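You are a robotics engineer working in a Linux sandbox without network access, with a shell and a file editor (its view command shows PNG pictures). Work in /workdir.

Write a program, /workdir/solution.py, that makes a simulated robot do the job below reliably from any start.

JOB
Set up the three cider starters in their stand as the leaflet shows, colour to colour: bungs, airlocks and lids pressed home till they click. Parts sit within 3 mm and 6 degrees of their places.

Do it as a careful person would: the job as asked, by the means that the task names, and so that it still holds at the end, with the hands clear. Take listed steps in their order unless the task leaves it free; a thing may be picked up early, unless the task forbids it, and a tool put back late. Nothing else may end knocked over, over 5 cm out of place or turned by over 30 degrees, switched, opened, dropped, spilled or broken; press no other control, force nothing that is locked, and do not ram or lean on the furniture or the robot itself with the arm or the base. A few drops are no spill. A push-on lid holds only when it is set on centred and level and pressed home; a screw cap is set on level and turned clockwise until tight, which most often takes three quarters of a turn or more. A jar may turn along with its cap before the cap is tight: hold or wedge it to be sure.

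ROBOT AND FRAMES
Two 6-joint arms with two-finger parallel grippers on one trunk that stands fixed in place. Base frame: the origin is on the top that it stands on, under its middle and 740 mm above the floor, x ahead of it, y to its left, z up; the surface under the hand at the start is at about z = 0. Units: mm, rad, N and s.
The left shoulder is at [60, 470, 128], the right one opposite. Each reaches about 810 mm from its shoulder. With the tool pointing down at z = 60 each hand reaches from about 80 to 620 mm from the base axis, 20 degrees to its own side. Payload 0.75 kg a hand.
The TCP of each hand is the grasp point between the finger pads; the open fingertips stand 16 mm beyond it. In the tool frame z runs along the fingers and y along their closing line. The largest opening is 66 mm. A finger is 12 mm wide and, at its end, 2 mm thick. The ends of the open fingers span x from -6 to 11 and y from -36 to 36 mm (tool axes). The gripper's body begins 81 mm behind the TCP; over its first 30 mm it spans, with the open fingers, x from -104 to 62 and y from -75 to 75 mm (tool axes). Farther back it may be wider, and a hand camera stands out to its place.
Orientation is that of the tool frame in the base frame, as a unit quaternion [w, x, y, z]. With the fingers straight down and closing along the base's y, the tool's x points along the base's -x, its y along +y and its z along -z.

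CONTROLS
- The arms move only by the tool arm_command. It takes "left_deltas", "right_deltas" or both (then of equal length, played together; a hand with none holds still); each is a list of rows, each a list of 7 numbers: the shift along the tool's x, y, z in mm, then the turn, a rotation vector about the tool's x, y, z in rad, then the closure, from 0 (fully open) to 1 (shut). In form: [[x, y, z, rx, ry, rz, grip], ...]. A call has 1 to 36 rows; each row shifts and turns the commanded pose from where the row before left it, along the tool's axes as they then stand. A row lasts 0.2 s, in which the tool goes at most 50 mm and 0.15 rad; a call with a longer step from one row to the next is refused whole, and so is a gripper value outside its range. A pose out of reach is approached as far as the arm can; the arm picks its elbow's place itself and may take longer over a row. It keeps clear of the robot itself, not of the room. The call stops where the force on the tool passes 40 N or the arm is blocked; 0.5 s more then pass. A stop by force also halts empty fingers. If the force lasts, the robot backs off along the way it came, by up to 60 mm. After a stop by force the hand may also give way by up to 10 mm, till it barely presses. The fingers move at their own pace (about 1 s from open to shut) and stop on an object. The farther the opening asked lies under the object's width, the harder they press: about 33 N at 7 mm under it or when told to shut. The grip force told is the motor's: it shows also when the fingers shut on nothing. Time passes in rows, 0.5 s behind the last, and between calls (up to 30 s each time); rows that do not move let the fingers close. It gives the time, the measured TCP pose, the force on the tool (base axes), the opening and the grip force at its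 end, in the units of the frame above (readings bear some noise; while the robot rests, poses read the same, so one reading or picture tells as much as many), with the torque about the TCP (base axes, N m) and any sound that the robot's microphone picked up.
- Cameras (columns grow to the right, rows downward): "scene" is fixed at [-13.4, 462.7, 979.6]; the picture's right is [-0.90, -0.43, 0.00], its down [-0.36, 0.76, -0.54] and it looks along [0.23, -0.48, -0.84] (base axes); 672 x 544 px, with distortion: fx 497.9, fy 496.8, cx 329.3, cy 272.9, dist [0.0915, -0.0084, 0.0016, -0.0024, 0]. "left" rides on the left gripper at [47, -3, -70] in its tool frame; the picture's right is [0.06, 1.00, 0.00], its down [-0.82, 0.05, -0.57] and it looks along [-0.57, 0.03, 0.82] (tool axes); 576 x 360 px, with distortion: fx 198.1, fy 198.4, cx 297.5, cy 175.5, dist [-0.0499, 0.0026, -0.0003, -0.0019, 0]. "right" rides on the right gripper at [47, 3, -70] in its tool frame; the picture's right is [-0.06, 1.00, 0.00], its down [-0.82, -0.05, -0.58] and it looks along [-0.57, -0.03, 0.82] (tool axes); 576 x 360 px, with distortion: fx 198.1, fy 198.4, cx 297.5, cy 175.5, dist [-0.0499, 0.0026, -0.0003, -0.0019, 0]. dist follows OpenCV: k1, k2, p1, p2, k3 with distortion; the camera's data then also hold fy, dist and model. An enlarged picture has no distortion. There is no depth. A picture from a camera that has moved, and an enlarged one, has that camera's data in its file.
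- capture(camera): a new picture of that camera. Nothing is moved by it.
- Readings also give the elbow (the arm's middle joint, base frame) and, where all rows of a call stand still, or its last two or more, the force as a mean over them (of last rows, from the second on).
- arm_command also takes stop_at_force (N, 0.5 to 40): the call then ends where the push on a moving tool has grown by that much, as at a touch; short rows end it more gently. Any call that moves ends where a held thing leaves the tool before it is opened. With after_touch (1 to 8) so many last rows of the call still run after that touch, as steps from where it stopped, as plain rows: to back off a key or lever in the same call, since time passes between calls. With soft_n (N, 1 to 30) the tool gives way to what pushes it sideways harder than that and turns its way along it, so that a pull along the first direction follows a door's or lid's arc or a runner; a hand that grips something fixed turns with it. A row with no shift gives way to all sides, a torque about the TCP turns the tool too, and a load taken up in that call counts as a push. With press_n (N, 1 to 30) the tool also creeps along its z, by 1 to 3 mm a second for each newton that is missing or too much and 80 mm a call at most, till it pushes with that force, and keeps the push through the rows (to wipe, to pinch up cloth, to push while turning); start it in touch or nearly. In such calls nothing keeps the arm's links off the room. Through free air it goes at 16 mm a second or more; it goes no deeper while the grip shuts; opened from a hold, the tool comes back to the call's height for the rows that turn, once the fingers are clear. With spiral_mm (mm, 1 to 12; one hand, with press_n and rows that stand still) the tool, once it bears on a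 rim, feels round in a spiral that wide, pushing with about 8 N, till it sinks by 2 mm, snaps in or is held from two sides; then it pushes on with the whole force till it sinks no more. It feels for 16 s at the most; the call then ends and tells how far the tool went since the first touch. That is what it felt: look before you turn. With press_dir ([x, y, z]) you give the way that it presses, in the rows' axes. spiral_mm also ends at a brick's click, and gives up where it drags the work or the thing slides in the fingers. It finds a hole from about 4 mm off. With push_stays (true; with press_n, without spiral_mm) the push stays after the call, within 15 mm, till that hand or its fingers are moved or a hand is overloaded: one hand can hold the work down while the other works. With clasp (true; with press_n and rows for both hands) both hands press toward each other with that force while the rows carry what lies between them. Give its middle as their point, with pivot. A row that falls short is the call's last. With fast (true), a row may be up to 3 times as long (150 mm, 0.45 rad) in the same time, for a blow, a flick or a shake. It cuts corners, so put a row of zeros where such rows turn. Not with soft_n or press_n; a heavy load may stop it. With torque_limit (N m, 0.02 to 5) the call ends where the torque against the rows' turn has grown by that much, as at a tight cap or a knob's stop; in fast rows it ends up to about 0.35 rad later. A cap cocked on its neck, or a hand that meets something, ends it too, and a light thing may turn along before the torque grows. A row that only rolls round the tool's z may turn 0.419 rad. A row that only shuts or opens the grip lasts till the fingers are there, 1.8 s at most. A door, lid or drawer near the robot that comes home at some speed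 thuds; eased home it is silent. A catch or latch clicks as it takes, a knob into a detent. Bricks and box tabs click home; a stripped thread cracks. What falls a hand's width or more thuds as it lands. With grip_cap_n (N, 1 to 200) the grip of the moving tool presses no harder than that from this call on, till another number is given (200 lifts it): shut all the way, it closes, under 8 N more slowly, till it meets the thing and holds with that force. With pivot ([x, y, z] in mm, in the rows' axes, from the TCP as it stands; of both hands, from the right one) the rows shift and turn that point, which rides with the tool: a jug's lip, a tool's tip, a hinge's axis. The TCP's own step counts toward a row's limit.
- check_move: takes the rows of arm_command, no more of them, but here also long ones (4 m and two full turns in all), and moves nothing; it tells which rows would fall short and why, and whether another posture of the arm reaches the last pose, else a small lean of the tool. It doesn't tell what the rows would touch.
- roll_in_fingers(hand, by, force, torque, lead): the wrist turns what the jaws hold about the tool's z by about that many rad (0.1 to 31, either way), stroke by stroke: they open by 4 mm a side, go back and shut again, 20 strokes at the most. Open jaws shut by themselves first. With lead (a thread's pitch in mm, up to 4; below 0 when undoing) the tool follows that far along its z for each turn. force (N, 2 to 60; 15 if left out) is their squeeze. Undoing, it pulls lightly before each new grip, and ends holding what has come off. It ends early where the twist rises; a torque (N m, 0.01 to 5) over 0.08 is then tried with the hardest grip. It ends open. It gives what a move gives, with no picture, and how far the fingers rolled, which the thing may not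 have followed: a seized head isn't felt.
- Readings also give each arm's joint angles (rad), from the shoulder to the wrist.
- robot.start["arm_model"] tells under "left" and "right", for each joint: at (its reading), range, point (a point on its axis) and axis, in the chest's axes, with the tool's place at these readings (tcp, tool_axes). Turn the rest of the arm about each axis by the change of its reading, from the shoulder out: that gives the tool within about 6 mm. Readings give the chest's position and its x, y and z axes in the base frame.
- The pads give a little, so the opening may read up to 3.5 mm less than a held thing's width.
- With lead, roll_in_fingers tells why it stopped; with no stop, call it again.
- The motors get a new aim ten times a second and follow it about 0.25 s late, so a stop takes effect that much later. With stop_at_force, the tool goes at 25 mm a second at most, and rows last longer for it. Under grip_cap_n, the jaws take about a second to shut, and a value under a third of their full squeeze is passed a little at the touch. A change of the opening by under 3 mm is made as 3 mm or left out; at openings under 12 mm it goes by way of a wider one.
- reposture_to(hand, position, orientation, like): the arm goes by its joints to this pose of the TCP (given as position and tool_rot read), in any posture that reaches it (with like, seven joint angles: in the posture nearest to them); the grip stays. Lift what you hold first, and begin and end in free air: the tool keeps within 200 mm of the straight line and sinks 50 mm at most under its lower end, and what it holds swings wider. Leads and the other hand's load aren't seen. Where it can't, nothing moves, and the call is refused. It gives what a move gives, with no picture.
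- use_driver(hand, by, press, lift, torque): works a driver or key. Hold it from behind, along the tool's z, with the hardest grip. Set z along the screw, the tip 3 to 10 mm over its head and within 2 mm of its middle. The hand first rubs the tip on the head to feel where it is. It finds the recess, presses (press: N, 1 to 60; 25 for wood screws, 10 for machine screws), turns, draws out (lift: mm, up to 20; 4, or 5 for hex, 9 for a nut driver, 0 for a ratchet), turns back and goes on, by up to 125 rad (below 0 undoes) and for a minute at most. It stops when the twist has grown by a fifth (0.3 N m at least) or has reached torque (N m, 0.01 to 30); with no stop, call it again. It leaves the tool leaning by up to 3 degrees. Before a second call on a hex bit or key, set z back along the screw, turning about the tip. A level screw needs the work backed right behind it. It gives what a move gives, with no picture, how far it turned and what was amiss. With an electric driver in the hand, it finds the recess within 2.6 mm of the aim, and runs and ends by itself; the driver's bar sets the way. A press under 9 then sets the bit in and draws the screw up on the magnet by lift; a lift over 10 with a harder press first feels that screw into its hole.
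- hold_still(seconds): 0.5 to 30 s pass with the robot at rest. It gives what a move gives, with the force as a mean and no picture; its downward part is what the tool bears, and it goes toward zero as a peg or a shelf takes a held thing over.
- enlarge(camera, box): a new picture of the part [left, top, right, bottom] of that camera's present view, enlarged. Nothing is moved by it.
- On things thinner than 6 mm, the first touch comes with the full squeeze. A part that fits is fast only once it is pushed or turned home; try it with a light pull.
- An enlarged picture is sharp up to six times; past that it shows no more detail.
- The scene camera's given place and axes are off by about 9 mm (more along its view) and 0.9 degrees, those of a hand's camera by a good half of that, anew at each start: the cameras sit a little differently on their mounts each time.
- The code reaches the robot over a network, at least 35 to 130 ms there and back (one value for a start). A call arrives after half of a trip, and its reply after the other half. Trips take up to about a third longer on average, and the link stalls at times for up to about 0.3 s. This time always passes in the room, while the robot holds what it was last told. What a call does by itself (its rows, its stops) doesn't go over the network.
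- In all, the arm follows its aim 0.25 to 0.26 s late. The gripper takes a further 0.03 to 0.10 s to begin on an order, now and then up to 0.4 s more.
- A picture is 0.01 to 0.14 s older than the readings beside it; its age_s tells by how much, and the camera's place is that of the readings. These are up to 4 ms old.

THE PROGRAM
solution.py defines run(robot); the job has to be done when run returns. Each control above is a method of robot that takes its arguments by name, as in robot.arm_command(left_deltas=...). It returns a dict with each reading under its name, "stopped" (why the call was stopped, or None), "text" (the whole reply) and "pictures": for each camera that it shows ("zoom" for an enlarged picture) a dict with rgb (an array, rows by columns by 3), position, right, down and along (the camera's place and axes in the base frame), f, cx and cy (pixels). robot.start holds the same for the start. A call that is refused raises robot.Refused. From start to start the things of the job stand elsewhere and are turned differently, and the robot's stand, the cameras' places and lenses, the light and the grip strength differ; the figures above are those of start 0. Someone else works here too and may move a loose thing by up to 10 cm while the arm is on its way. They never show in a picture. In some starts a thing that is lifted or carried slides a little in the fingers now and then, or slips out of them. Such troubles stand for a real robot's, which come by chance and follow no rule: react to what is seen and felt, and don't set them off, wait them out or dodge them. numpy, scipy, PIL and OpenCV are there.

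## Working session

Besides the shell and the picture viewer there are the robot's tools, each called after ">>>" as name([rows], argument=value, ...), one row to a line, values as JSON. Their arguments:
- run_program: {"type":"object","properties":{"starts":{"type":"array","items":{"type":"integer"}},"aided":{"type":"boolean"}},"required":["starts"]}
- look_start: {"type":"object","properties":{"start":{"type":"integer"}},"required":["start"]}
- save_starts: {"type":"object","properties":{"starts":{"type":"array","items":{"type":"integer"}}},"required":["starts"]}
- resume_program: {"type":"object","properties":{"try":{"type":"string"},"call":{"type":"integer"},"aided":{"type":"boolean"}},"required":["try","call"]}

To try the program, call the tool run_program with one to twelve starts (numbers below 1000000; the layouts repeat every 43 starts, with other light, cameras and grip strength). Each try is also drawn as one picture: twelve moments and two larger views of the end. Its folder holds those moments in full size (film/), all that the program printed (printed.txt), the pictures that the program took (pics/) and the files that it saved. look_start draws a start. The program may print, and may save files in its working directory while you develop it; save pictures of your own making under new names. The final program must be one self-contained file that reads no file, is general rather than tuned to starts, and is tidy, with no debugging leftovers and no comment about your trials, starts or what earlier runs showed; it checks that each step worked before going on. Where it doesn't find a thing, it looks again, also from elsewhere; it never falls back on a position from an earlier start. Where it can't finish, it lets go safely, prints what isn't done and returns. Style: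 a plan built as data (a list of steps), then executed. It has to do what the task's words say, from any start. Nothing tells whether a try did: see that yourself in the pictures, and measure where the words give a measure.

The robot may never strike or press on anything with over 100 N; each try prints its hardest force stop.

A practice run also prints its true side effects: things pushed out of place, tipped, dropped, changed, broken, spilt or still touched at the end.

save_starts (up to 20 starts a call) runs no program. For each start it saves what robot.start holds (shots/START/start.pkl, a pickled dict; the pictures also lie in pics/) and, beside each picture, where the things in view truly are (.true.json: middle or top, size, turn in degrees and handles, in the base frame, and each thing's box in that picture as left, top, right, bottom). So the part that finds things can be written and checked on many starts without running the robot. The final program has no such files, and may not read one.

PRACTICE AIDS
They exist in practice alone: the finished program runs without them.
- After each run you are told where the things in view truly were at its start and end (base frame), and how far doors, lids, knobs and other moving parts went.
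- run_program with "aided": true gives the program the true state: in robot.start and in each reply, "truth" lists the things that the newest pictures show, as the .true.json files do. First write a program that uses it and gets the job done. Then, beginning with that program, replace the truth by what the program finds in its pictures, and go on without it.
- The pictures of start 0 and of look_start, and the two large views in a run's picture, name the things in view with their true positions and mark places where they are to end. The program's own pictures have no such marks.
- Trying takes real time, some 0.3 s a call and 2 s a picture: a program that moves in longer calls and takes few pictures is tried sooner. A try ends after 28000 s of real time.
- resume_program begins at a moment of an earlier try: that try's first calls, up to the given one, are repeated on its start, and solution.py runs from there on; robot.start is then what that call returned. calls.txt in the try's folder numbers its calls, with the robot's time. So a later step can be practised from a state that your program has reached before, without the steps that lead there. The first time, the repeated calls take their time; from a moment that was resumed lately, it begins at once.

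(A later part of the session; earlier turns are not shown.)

```bash
cd /workdir && wc -l src/*.py dev/*.py && cat build.sh
```

```text
   135 src/10_base.py
   442 src/20_vision.py
    65 src/30_kin.py
   215 src/40_arm.py
    72 src/50_calib.py
    59 src/60_room.py
   245 src/70_world.py
   206 src/80_plan.py
   260 src/90_job.py
    46 dev/base.py
    24 dev/cal1.py
    45 dev/cal2.py
    29 dev/cal3.py
     9 dev/calls.py
    29 dev/e1.py
    42 dev/e10.py
    34 dev/e2.py
    17 dev/e3.py
    27 dev/e4.py
    19 dev/e5.py
     5 dev/e6.py
    25 dev/e7.py
    38 dev/e8.py
    23 dev/e9.py
    21 dev/fits.py
    53 dev/fr.py
    80 dev/full.py
    56 dev/lib.py
    17 dev/mos.py
    45 dev/opt_survey.py
    35 dev/rec.py
    50 dev/shape.py
     6 dev/show.py
    59 dev/simplan.py
     3 dev/sub.py
    13 dev/t10.py
    13 dev/t11.py
    23 dev/t12.py
    60 dev/t2.py
    17 dev/t3.py
     8 dev/t4.py
    24 dev/t5.py
    17 dev/t6.py
    21 dev/t7.py
    13 dev/t8.py
    13 dev/t9.py
   105 dev/v0.py
    66 dev/x.py
  2929 total
#!/bin/bash
# ./build.sh -> final; ./build.sh dev/x.py -> with dev recorder and x.py
cd /workdir; if [ $# -gt 0 ]; then cat src/*.py dev/rec.py "$@" > solution.py; else cat src/*.py > solution.py; fi
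python3 -m py_compile solution.py && rm -rf __pycache__
```

```bash
cd /workdir && cat src/10_base.py src/20_vision.py
```

```text
"""Sets up the three cider starters in their stand, in the leaflet's order.

The hand cameras find the things by their colour and outline.  The same
sightings calibrate both arms.  Each step of PLAN fetches one part, by way of
the table if one arm cannot do it alone, fits it and checks that it is home.
Units are mm, rad and N, in the base frame unless said otherwise.
"""
from contextlib import contextmanager
from dataclasses import dataclass
from functools import cache
from itertools import permutations

import cv2
import numpy as np
from scipy.sparse.csgraph import dijkstra
from scipy.spatial.transform import Rotation

COLOURS = ("yellow", "green", "red")
KINDS = ("bottle", "bung", "airlock", "bell", "lid")
HANDS = ("left", "right")
X, Y, Z = np.eye(3)
DOWN = np.diag([-1.0, 1.0, -1.0])


@dataclass
class Fitting:
    """How a kind of part goes into a starter.  The last heights are above its place."""
    width: float       # between the fingers
    height: float      # of its middle above the table, once it is home
    sight: float       # from here the hand's camera sees what takes the part
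    entry: float       # here the part first meets what takes it
    let_go: float      # here it is let go
    push: float = 0    # how hard it is pushed before that


FITTINGS = {
    "bottle": Fitting(width=34, height=69, sight=55, entry=24, let_go=0),
    "bung": Fitting(width=33, height=131, sight=55, entry=12, let_go=1),
    "airlock": Fitting(width=33.6, height=157, sight=27, entry=20, let_go=1, push=14),
    "bell": Fitting(width=22, height=165, sight=78, entry=42, let_go=23),
    "lid": Fitting(width=41, height=189, sight=55, entry=6.5, let_go=1),
}
PLAN = [
    ("make_room", "bung"), ("make_room", "airlock"), ("make_room", "bell"), ("make_room", "lid"),
    ("fit_all", "bottle"), ("fit_all", "bung"), ("fit_all", "airlock"), ("fit_all", "bell"), ("fit_all", "lid"),
]


class Trouble(Exception):
    """A move or a check did not turn out as planned."""


# ---------------------------------------------------------------- geometry

def rot(vector):
    vector = np.asarray(vector, float)
    return Rotation.from_rotvec(vector.reshape(-1, 3)).as_matrix().reshape(vector.shape[:-1] + (3, 3))


def rotvec(matrix):
    return Rotation.from_matrix(matrix).as_rotvec()


def norm(v):
    return np.linalg.norm(v, axis=-1)


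def unit(v):
    return v / np.maximum(norm(v), 1e-12)[..., None]


def ramp(value, low, high):
    return np.clip((value - low) / (high - low), 0, 1)


def wrap(angle):
    return (angle + np.pi) % (2 * np.pi) - np.pi


def skew(v):
    return np.array([[0, -v[2], v[1]], [v[2], 0, -v[0]], [-v[1], v[0], 0]])


def swing(a, b):
    """The shortest turn, as a rotation vector, from direction a to direction b."""
    cross = np.cross(a, b)
    return unit(cross) * np.arctan2(norm(cross), a @ b)


def heading(yaw):
    return np.array([np.cos(yaw), np.sin(yaw), 0.0])


def grid(*axes):
    return np.stack(np.meshgrid(*axes, indexing="ij"), -1).reshape(-1, len(axes)).astype(float)


def frame(position=(0, 0, 0), rotation=np.eye(3)):
    """Poses as 4 x 4 matrices."""
    position, rotation = np.asarray(position, float), np.asarray(rotation, float)
    pose = np.zeros(np.broadcast_shapes(position.shape[:-1], rotation.shape[:-2]) + (4, 4))
    pose[..., :3, :3], pose[..., :3, 3], pose[..., 3, 3] = rotation, position, 1
    return pose


def inverse(pose):
    return np.linalg.inv(pose)


def place(pose, points):
    return points @ np.swapaxes(pose[..., :3, :3], -1, -2) + pose[..., None, :3, 3]


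def origin(pose):
    return pose[..., :3, 3]


def axis(pose):
    return pose[..., :3, 2]


def nudge(pose, shift=(0, 0, 0), turn=(0, 0, 0)):
    """The pose shifted, and turned about its own origin, along the outer axes."""
    return frame(origin(pose) + shift, rot(turn) @ pose[..., :3, :3])


def gap(a, b):
    """The shift and the turn that lead from pose a to pose b."""
    return np.r_[origin(b) - origin(a), rotvec(b[:3, :3] @ a[:3, :3].T)]


def hand_pose(yaw, lean=0.0):
    """Fingers down, or leaning towards the heading yaw; the camera is on the near side."""
    return rot(np.multiply.outer(yaw, Z)) @ rot(np.multiply.outer(lean, -Y)) @ DOWN


# ------------------------------------------------------------------ shapes

def rings(*profile):
    """Points on circles about z, given as (radius, height)."""
    t = np.linspace(0, 2 * np.pi, 48, endpoint=False)
    return np.vstack([np.c_[r * np.cos(t), r * np.sin(t), np.full(len(t), z)] for r, z in profile])


@dataclass
class Edge:
    """A feature to look for: a convex body's outline, or with `inner` a line that has that point inside."""
    points: np.ndarray
    ink: str = "own"
    inner: np.ndarray = None
    seen_from: str = None      # "side", "above" or "below", if the body hides the line from elsewhere

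    def moved(self, shift=0, scale=1):
        return Edge(self.points * scale + shift, self.ink, None if self.inner is None else self.inner * scale + shift, self.seen_from)


def rim(radius, z, seen_from=None):
    points = rings((radius, z))
    return Edge(np.r_[points, points[:1]], "any", np.array([0, 0, z]), seen_from)


def finger_edges(opening):
    line = np.array([[14.9, 17.6, -20], [7.7, 1.5, 16], [7.7, 0, 16], [-2.3, 0, 16], [-15.2, 3.6, -20]])
    line = line + Y * opening / 2
    return [Edge(line * [1, s, 1], "dark", (line[0] + line[4]) * [0.5, 0.5 * s, 0.5]) for s in (1, -1)]


SOCKETS = {"yellow": -95.0, "green": 0.0, "red": 95.0}
OUTLINES = {
    "stand": [Edge(grid([-150, 150], [-48, 48], [-16, 16]), "wood")]
    + [Edge(grid([x - 35, x + 35], [-46, -35], [16.2]), colour) for colour, x in SOCKETS.items()],
    "bottle": [Edge(rings((26, -57), (26, 16.5)), "any"), Edge(rings((28.2, -25), (28.2, 5)), "any"),
               rim(28.2, -25, "side"), rim(28.2, 4.5, "side"), rim(26, 16.5, "side")],
    "bung": [Edge(rings((16.5, -1.2), (16.5, 11.8), (15.3, 13))), Edge(rings((10.3, -13.2), (11.7, -10), (11.7, -1.2))),
             rim(4.4, 11.8, "above")],
    "airlock": [Edge(rings((16.8, -13.1), (16.8, 33))), Edge(rings((2.9, -33), (4, -30), (4, -13.1)))],
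    "bell": [Edge(rings((10.9, -16.9), (10.9, 16), (9.8, 16.9)))],
    "lid": [Edge(rings((20.5, -5.5), (20.5, 4.5), (19.5, 5.5)))],
}
CLOSE_UPS = dict(OUTLINES, **{
    "stand": OUTLINES["stand"] + [rim(31, 16).moved([x, 4, 0]) for x in SOCKETS.values()],
    "bottle": [Edge(rings((28, -25), (28, 19)), "any"), rim(12, 60), rim(17, 61)] + OUTLINES["bottle"][2:],
})
# What shows of a starter, by its topmost part, over its foot on the table.
COLUMN = Edge(rings((16.5, 130), (16.8, 144), (16.8, 190)))
STARTERS = {
    "bottle": [edge.moved(FITTINGS["bottle"].height * Z) for edge in CLOSE_UPS["bottle"]],
    "bung": [OUTLINES["bung"][0].moved(FITTINGS["bung"].height * Z), rim(4.4, 142.8, "above")],
    "airlock": [COLUMN, rim(14.3, 190), rim(16.8, 190, "side")],
    "bell": [COLUMN, rim(14.3, 190), rim(16.8, 190, "side")],
    "lid": [COLUMN, OUTLINES["lid"][0].moved(FITTINGS["lid"].height * Z)],
}
RESTS = {"stand": [(0, 16)], "holder": [(0, 13)], "leaflet": [(0, 0)], "bottle": [(0, 61)],
         "bung": [(0, 13)], "airlock": [(np.pi / 2, 17)], "bell": [(0, 17)], "lid": [(0, 5.5)]}


# ------------------------------------------------------------------ vision

class View:
    """One picture, its camera's pose, and how strongly each pixel shows each colour ("ink")."""

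    def __init__(self, picture, light=None):
        self.rgb = np.asarray(picture["rgb"])
        self.size = np.array(self.rgb.shape[1::-1])
        axes = np.c_[picture["right"], picture["down"], picture["along"]]
        self.pose = frame(picture["position"], Rotation.from_matrix(axes).as_matrix())
        self.focal = np.array([picture["f"], picture.get("fy", picture["f"])])
        self.middle = np.array([picture["cx"], picture["cy"]])
        self.distortion = picture.get("dist", [0] * 5)
        self.light = self.table_light() if light is None else light
        self.ink = self.inks()

    def shades(self):
        smooth = cv2.GaussianBlur(self.rgb.astype(np.float32), (0, 0), 0.8) + 4
        red, green, blue = np.moveaxis(smooth, 2, 0)
        return np.log(red / green), np.log(blue / green), green

    def table_light(self):
        """The table's tint and brightness, against which all colours are judged."""
        a, b, level = self.shades()
        table = (a > 0) & (a < 0.3) & (b < -0.15) & (b > -0.5) & (level > 0.55 * np.percentile(level, 85))
        table |= table.sum() < 500
        return np.array([np.median(c[table]) for c in (a, b, level)], np.float32)

    def inks(self):
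        a, b, level = self.shades()
        a, b, level = a - self.light[0], b - self.light[1], level / self.light[2]
        ink = {
            "red": ramp(a, 0.2, 0.5) * ramp(b, -0.2, 0) * ramp(level * np.exp(a), 0.22, 0.4),
            "green": ramp(-a, 0.2, 0.4) * ramp(-b, -0.2, -0.05),
            "yellow": ramp(-b, 0.12, 0.36) * ramp(-abs(a - 0.06), -0.3, -0.15),
            "white": ramp(b, 0.05, 0.17) * ramp(level, 0.4, 0.6) * ramp(-abs(a + 0.1), -0.25, -0.15),
            "wood": ramp(-level, -0.75, -0.55) * ramp(a, -0.05, 0.05),
            "table": ramp(-abs(a), -0.14, -0.08) * ramp(-abs(b), -0.16, -0.09) * ramp(level, 0.4, 0.55),
        }
        ink["level"] = ramp(level / cv2.GaussianBlur(level, (0, 0), 12), 0.6, 1.4)
        ink["juice"] = np.maximum.reduce([ramp(-b, 0.1, 0.3), ink["red"], ink["green"]])
        ink["dark"] = ramp(-level, -0.65, -0.42) * (1 - ink["juice"]) * ramp(-a, -0.2, -0.08)
        _, labels = cv2.connectedComponents(cv2.morphologyEx(np.uint8(ink["dark"] > 0.6), cv2.MORPH_OPEN, np.ones((5, 5))))
        fingers = np.isin(labels, np.r_[labels[-1], labels[:, 0], labels[:, -1]]) & (labels > 0)
        ink["blocked"] = cv2.dilate(np.uint8(fingers), np.ones((7, 7)))
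        return {name: (value * 255.0).astype(np.uint8) for name, value in ink.items()}

    def distort(self, flat):
        k1, k2, p1, p2, _ = self.distortion
        x, y = flat[..., 0], flat[..., 1]
        r = np.minimum(x * x + y * y, 6)
        skewed = np.stack([2 * p1 * x * y + p2 * (r + 2 * x * x), p1 * (r + 2 * y * y) + 2 * p2 * x * y], -1)
        return flat * (1 + k1 * r + k2 * r * r)[..., None] + skewed

    def local(self, points):
        return (points - origin(self.pose)) @ self.pose[:3, :3]

    def project(self, points):
        local = self.local(points)
        flat = np.clip(local[..., :2] / np.maximum(local[..., 2:], 1e-3), -4, 4)
        return self.distort(flat) * self.focal + self.middle

    def ground(self, pixel, z):
        """Where the ray through a pixel meets the height z; None if it does not go down."""
        flat = seen = (np.asarray(pixel) - self.middle) / self.focal
        for _ in range(8):
            flat = flat + seen - self.distort(flat)
        ray = unit(self.pose[:3, :3] @ np.r_[flat, 1])
        return origin(self.pose) + ray * (z - self.pose[2, 3]) / ray[2] if ray[2] < -0.2 else None

    def sample(self, image, pixels):
        flat = pixels.reshape(-1, 2).astype(np.float32)
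        padded = np.resize(flat, (len(flat) // 1024 + 1, 1024, 2))
        values = cv2.remap(image, padded, None, cv2.INTER_LINEAR, borderMode=cv2.BORDER_REPLICATE)
        return values.reshape(-1, *image.shape[2:])[:len(flat)].reshape(pixels.shape[:-1] + image.shape[2:]) / 255.0

    def inside(self, pixels):
        return ((pixels > 3) & (pixels < self.size - 4)).all(-1)

    def sees(self, pixels):
        return self.inside(pixels) & (self.sample(self.ink["blocked"], pixels) < 0.5)

    def hull(self, edge, pose):
        """The corners of a convex body's outline; None if it reaches behind the camera."""
        local = self.local(place(pose, edge.points))
        if local[:, 2].min() < 8:
            return None
        return edge.points[cv2.convexHull((local[:, :2] / local[:, 2:] * 500).astype(np.float32), returnPoints=False)[:, 0]]

    def contour(self, edges, colour, pose):
        """Points along a shape's edges: (ink, points in the shape's frame, pixels, outward normals)."""
        found = []
        hulls = [None if e.inner is not None else self.hull(e, pose) for e in edges]
        for edge, hull in zip(edges, hulls):
            if edge.inner is None and hull is None:
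                continue
            line = edge.points if hull is None else np.r_[hull, hull[:1]]
            local = self.local(place(pose, line))
            depth = np.maximum(local[:, 2:], 8)
            run = np.r_[0, np.cumsum(norm(np.diff(local[:, :2] / depth, axis=0)))] * self.focal[0]
            count = int(np.clip(run[-1] / 2.5, 12, 140))
            at = (np.arange(count) + 0.5) * run[-1] / count
            k = np.clip(np.searchsorted(run, at) - 1, 0, len(line) - 2)
            share = ((at - run[k]) / np.maximum(run[k + 1] - run[k], 1e-9))[:, None]
            share = share * depth[k] / (share * depth[k] + (1 - share) * depth[k + 1])
            points = line[k] + share * (line[k + 1] - line[k])
            pixels = self.project(place(pose, points))
            along = unit(self.project(place(pose, points + 0.05 * unit(line[k + 1] - line[k]))) - pixels)
            normals = along[:, ::-1] * [1, -1]
            keep = self.inside(pixels)
            if hull is None:
                outward = self.project(place(pose, points + 0.01 * (points - edge.inner))) - pixels
                normals = normals * np.sign((normals * outward).sum(1))[:, None]
                if edge.seen_from:
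                    sight = unit(place(inverse(pose), origin(self.pose)[None]) - points)
                    keep &= {"side": (unit(points - edge.inner) * sight).sum(1) > 0.02,
                             "above": sight[:, 2] > 0.45, "below": sight[:, 2] < -0.45}[edge.seen_from]
            for other, body in zip(edges, hulls):
                if hull is not None and body is not None and other is not edge and other.ink == edge.ink:
                    polygon = self.project(place(pose, body)).astype(np.float32)
                    keep &= [cv2.pointPolygonTest(polygon, tuple(p), True) < -1.0 for p in pixels]
            found.append((colour if edge.ink == "own" else edge.ink, points, pixels, normals, keep))
        return found

    def step(self, ink, pixels, normals, width=2.0):
        """How much the ink falls off across the given contour points."""
        if ink == "any":
            change = self.sample(self.rgb, pixels - normals * width) - self.sample(self.rgb, pixels + normals * width)
            return np.minimum(norm(change) * 1000 / self.light[2], 1)
        return self.sample(self.ink[ink], pixels - normals * width) - self.sample(self.ink[ink], pixels + normals * width)

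    def nearest_edges(self, ink, pixels, normals, reach):
        """The offsets along the normals to the edges in the picture, and which of them are clear."""
        offsets = np.arange(-reach, reach + 0.1, 0.5)
        across = normals[:, None]
        line = pixels[:, None] + across * offsets[:, None]
        strength = sum(self.step(ink, line, across, width) for width in (1.0, 2.0)) / 2
        best = np.argmax(strength * (1 - 0.4 * (offsets / reach) ** 2), 1)
        offset = offsets[best]
        for _ in range(2):
            colours = self.sample(self.rgb, pixels[:, None] + across * (offset[:, None] + np.arange(-3, 3.1, 0.5))[..., None])
            outer = colours[:, -3:].mean(1, keepdims=True)
            contrast = colours[:, :3].mean(1, keepdims=True) - outer
            share = np.clip(((colours - outer) * contrast).sum(2) / ((contrast ** 2).sum(2) + 1e-9), 0, 1)
            offset = offset + np.clip((share.sum(1) - 6.5) / 2, -1, 1)
        return offset, (strength.max(1) > 0.25) & (norm(contrast[:, 0]) * 255 > 0.07 * self.light[2])

    def trace(self, edges, colour, pose, reach):
        """Matches a shape's contour: (points, pixels found, normals, points in sight, points in all)."""
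        parts, in_sight, total = [np.zeros((0, 7))], 0, 0
        for ink, points, pixels, normals, keep in self.contour(edges, colour, pose):
            total += (keep | ~self.inside(pixels)).sum()
            if ink != "dark":
                keep = keep & self.sees(pixels)
            if keep.any():
                points, pixels, normals = points[keep], pixels[keep], normals[keep]
                offset, clear = self.nearest_edges(ink, pixels, normals, reach)
                parts.append(np.c_[points, pixels + normals * offset[:, None], normals][clear])
                in_sight += keep.sum()
        return (*np.split(np.vstack(parts), [3, 5], axis=1), in_sight, total)

    def silhouette(self, edges, pose):
        mask = np.zeros(self.rgb.shape[:2], np.uint8)
        for hull in (self.hull(e, pose) for e in edges if e.inner is None):
            if hull is not None:
                cv2.fillPoly(mask, [np.round(self.project(place(pose, hull)) * 8).astype(np.int32)], 1, shift=3)
        return mask > 0

    def block(self, edges, pose):
        """Marks what a shape hides as out of sight."""
        self.ink["blocked"] |= 255 * cv2.dilate(np.uint8(self.silhouette(edges, pose)), np.ones((9, 9)))


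@dataclass
class Fit:
    """A fitted pose; `support` is the share of the contour in sight that lies on edges in the picture."""
    pose: np.ndarray
    support: float = 0.0
    in_sight: float = 0.0
    information: np.ndarray = None
    pull: np.ndarray = None


def fit_shape(views, edges, colour, guess, spread, reaches=(5, 3, 2), start=None):
    """Moves a shape from `guess`, which is good to `spread` (shift, turn), onto its edges in the views.

    In pictures that are not enlarged, blur may swell the shape by a fraction of a pixel."""
    prior = np.diag(1 / np.r_[spread, 0.3 if any(views[0].distortion) else 1e-3] ** 2)
    pose, swell = guess if start is None else start, 0.0
    for reach in reaches:
        traces = [view.trace(edges, colour, pose, reach) for view in views]
        if sum(len(t[0]) for t in traces) < 8:
            return Fit(guess)
        for _ in range(2):
            steps = np.r_[np.zeros((1, 6)), np.diag([0.01] * 3 + [1e-4] * 3)]
            poses = nudge(pose, steps[:, :3], steps[:, 3:])
            misses = np.hstack([((view.project(place(poses, points)) - pixels) * normals).sum(-1)
                                for view, (points, pixels, normals, _, _) in zip(views, traces)])
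            slope = np.c_[(misses[1:] - misses[0]).T / steps[1:].sum(1), np.ones(misses.shape[1])]
            miss = misses[0] + swell
            weight = 1 / (1 + (miss / (0.3 * reach)) ** 2) / 0.5 ** 2
            information, pull = slope.T @ (slope * weight[:, None]), slope.T @ (weight * miss)
            change = -np.linalg.solve(information + prior, pull + prior @ np.r_[gap(guess, pose), swell])
            pose, swell = nudge(pose, change[:3], change[3:6]), swell + change[6]
    pull = pull + information @ change
    pull[6] += prior[6, 6] * swell
    coupling = information[:6, 6] / (information[6, 6] + prior[6, 6])
    in_sight = sum(t[3] for t in traces)
    return Fit(pose, (abs(miss + slope @ change) < 1.2).sum() / in_sight, in_sight / sum(t[4] for t in traces),
               information[:6, :6] - np.outer(coupling, information[6, :6]), pull[:6] - coupling * pull[6])


def best_shift(views, edges, colour, pose, shifts, width=2.0):
    """The pose, moved by that one of the shifts which puts most of the contour on edges."""
    score = np.zeros(len(shifts))
    for view in views:
        for ink, points, _, normals, keep in view.contour(edges, colour, pose):
            keep[1::2] = False
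            if keep.any():
                pixels = view.project(place(pose, points[keep]) + shifts[:, None])
                score += (view.step(ink, pixels, normals[keep], width) * view.inside(pixels)).sum(1)
    return nudge(pose, shifts[np.argmax(score)])


def rest_poses(kind, yaws=12):
    """The ways in which a small part can rest on the table, over the origin."""
    poses = []
    for tilt, z in RESTS[kind]:
        lying = 0.1 < tilt < 3
        for yaw in np.arange(yaws if lying else 1) * 2 * np.pi / yaws:
            poses.append(frame(z * Z, rot(yaw * Z) @ rot(tilt * Y)))
    return poses


def blobs(view, colour):
    """The patches of one colour that could be a small part on the table: (mask, middle)."""
    mask = cv2.morphologyEx(np.uint8(view.ink[colour] > 110), cv2.MORPH_CLOSE, np.ones((3, 3)))
    count, labels, stats, middles = cv2.connectedComponentsWithStats(mask)
    for k in range(1, count):
        spot = view.ground(middles[k], 15)
        if spot is None or stats[k, 4] < 50:
            continue
        local = view.local(spot)
        area = stats[k, 4] * local[2] ** 3 / norm(local) / view.focal.prod()
        if norm(local) < 620 and 220 < area < 2900:
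            outline = cv2.findContours(np.uint8(labels == k), cv2.RETR_EXTERNAL, cv2.CHAIN_APPROX_SIMPLE)[0]
            blob = cv2.drawContours(np.zeros_like(mask), outline, -1, 1, -1)
            around = cv2.dilate(blob, np.ones((13, 13))) > cv2.dilate(blob, np.ones((7, 7)))
            if np.mean(np.maximum(view.ink["table"], view.ink["wood"])[around]) > 130:
                yield blob > 0, middles[k]


def overlap(view, blob, kind, pose):
    shape = view.silhouette(OUTLINES[kind], pose)
    return (shape & blob).sum() / max((shape | blob).sum(), 1)


def recognise(view, colour, blob, middle, doubt):
    """The kind of part that matches a blob best, as (overlap, kind, fit); the camera's pose is good to `doubt`."""
    best = (0, None, None)
    for kind in ("bell",) if colour == "white" else ("bung", "airlock", "lid"):
        guesses = [nudge(pose, view.ground(middle, pose[2, 3]) * [1, 1, 0]) for pose in rest_poses(kind)]
        scores = [overlap(view, blob, kind, pose) for pose in guesses]
        for k in np.argsort(scores)[::-1][:3]:
            if scores[k] > max(0.5, max(scores) - 0.1):
                spread = [10, 10, doubt[0], doubt[1], doubt[1], 0.3]
                fit = fit_shape([view], OUTLINES[kind], colour, guesses[k], spread, (4, 3, 2))
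                score = overlap(view, blob, kind, fit.pose) * fit.support
                if score > best[0]:
                    best = (score, kind, fit)
    return best


def small_parts(view, doubt=(1.5, 0.01)):
    """The small parts that lie free in a view, as (score, kind, colour, fit)."""
    for colour in COLOURS + ("white",):
        for blob, middle in blobs(view, colour):
            score, kind, fit = recognise(view, colour, blob, middle, doubt)
            if kind and fit.in_sight > 0.6:
                yield score, kind, colour, fit


def facing(views, pose):
    """The views that have a place in sight."""
    return [v for v in views if v.local(origin(pose))[2] > 0 and norm(v.local(origin(pose))) < 620 and v.sees(v.project(origin(pose)[None]))[0]]


def top_view(views, inks, z):
    """The inks at height z over the cells of TABLE, as the views that see a cell best show them."""
    points = grid(*TABLE, [z])
    total, weights = np.zeros((len(points), len(inks))), np.full(len(points), 1e-3)
    for view in views:
        local = view.local(points)
        near = np.flatnonzero((local[:, 2] > 0.45 * norm(local)) & (norm(local) < 750))
        pixels = view.project(points[near])
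        weight = view.sees(pixels) * (300 / norm(local[near])) ** 4
        total[near] += view.sample(np.dstack([view.ink[name] for name in inks] * 2)[..., :max(len(inks), 2)], pixels)[:, :len(inks)] * weight[:, None]
        weights[near] += weight
    return dict(zip(inks, np.float32(total / weights[:, None]).T.reshape(-1, len(TABLE[0]), len(TABLE[1]))))


def match(views, z, probes, yaws):
    """The score and pose of the best place for a flat pattern of probes (ink, weight, points) at height z."""
    maps = top_view(views, list(dict.fromkeys(ink for ink, _, _ in probes)), z)
    cell, best = TABLE[0][1] - TABLE[0][0], (-np.inf, None)
    for yaw in yaws:
        score = 0
        for ink, weight, points in probes:
            cells = np.round(points @ rot(yaw * Z)[:2, :2].T / cell).astype(int)
            half = abs(cells).max()
            kernel = np.zeros((2 * half + 1,) * 2, np.float32)
            np.add.at(kernel, tuple((cells + half).T), weight / len(points))
            score = score + cv2.filter2D(maps[ink], -1, kernel, borderType=cv2.BORDER_CONSTANT)
        i, j = np.unravel_index(np.argmax(score), score.shape)
        if score[i, j] > best[0]:
            best = (score[i, j], frame([TABLE[0][i], TABLE[1][j], 0], rot(yaw * Z)))
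    return best


def span(low, high, step=4):
    return np.arange(low, high + 0.1, step)


TABLE = (span(-160, 840), span(-900, 900))
PATTERNS = {
    "stand": (32, [(colour, 0.25, grid(span(x - 30, x + 30), [-42, -39])) for colour, x in SOCKETS.items()]
              + [("wood", 0.25, grid(span(-140, 140, 8), [-28, 40])), ("wood", -0.25, grid(span(-140, 140, 8), [-66, 66]))],
              np.radians(span(0, 357, 3))),
    "holder": (26, [("level", 1, grid(span(-80, 80), [-17, -13, 13, 17])), ("level", -0.8, grid(span(-80, 80), [-27, 27])),
                    ("level", 0.6, grid([-80, -72, -28, 28, 72, 80], span(-12, 12))), ("level", -0.2, grid([-90, 90], span(-16, 16))),
                    ("level", -0.6, grid([-55, 0, 55], [0]))], np.radians(span(0, 175, 5))),
    "leaflet": (0, [("white", 1, grid([6, 14], span(-200, 200, 8))), ("white", -1, grid([-6, -14], span(-200, 200, 8))),
                    ("table", 0.5, grid([-14, 14], [-230, -220, 220, 230])), ("table", 0.5, grid([-14], span(-200, 200, 8)))], np.radians(span(-40, 40, 2))),
}


PATTERN_SCORES = {"stand": 0.55, "holder": 0.5, "leaflet": 0.9}
LEAFLET_LEAN = 0.33


def bottle_votes(views, cells):
    """For upright bottles standing on the cells: how well the views agree, and the band's red and green."""
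    votes, weights = np.zeros((len(cells), 3)), np.full(len(cells), 0.7)
    for view in views:
        towards = origin(view.pose) - cells - 40 * Z
        local = -towards @ view.pose[:3, :3]
        near = np.flatnonzero((local[:, 2] > 0.45 * norm(local)) & (norm(local) < 650) & (unit(towards)[:, 2] < 0.92))
        facing = np.arctan2(towards[near, 1], towards[near, 0])[:, None]

        def probe(ink, radius, angles, heights):
            a, z = grid(angles, heights).T
            ring = np.stack([radius * np.cos(facing + a), radius * np.sin(facing + a), z + 0 * facing], -1)
            return view.sample(view.ink[ink], view.project(cells[near, None] + ring))

        seen = view.sees(view.project(cells[near] + 30 * Z)) & view.sees(view.project(cells[near] + 5 * Z))
        weights[near] += seen
        juicy = seen & (probe("juice", 25, [0], [20])[:, 0] > 0.2)
        near, facing = near[juicy], facing[juicy]
        if len(near):
            red, green, yellow, white = (probe(ink, 28, span(-1.2, 1.2, 0.3), [40, 51, 62]) for ink in ("red", "green", "yellow", "white"))
            band = np.minimum(red + green + yellow + white, 1).mean(1) * (0.3 + 0.7 * ramp((red + green + white).mean(1), 0.02, 0.15))
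            juice = probe("yellow", 25, [-0.9, 0, 0.9], [12, 26]).mean(1) - probe("juice", 36, [-1.5, 0, 1.5], [-2]).mean(1) / 2
            score = band * np.maximum(juice, 0) * (1 - probe("juice", 35, [-1.5, 1.5], [25, 50]).mean(1))
            votes[near] += score[:, None] * np.c_[np.ones(len(near)), red.mean(1), green.mean(1)]
    return votes[:, 0] / weights, votes[:, 1:] / (votes[:, :1] + 1e-6)


def bottles(views):
    """The bottles that stand in the views, as (score, colour, pose), the surest first."""
    cells = grid(*TABLE, [0])
    votes, bands = bottle_votes(views, cells)
    found = []
    while votes.max() > 0.04 and len(found) < 10:
        k = np.argmax(votes)
        pose = frame(cells[k] + 61 * Z)
        seen = facing(views, pose)
        pose = best_shift(seen, OUTLINES["bottle"], None, pose, grid(span(-12, 12, 2), span(-12, 12, 2), [0]), 1.5)
        fit = fit_shape(seen, OUTLINES["bottle"], None, pose, [5, 5, 0.1, 1e-3, 1e-3, 1e-3], (3, 2, 2))
        found.append((min(votes[k], 0.2) + fit.support, COLOURS[np.argmax([0.07, bands[k, 1], bands[k, 0]])], fit.pose))
        votes[norm(cells - cells[k]) < 45] = 0
    return sorted((f for f in found if f[0] > 0.58), key=lambda f: -f[0])
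```

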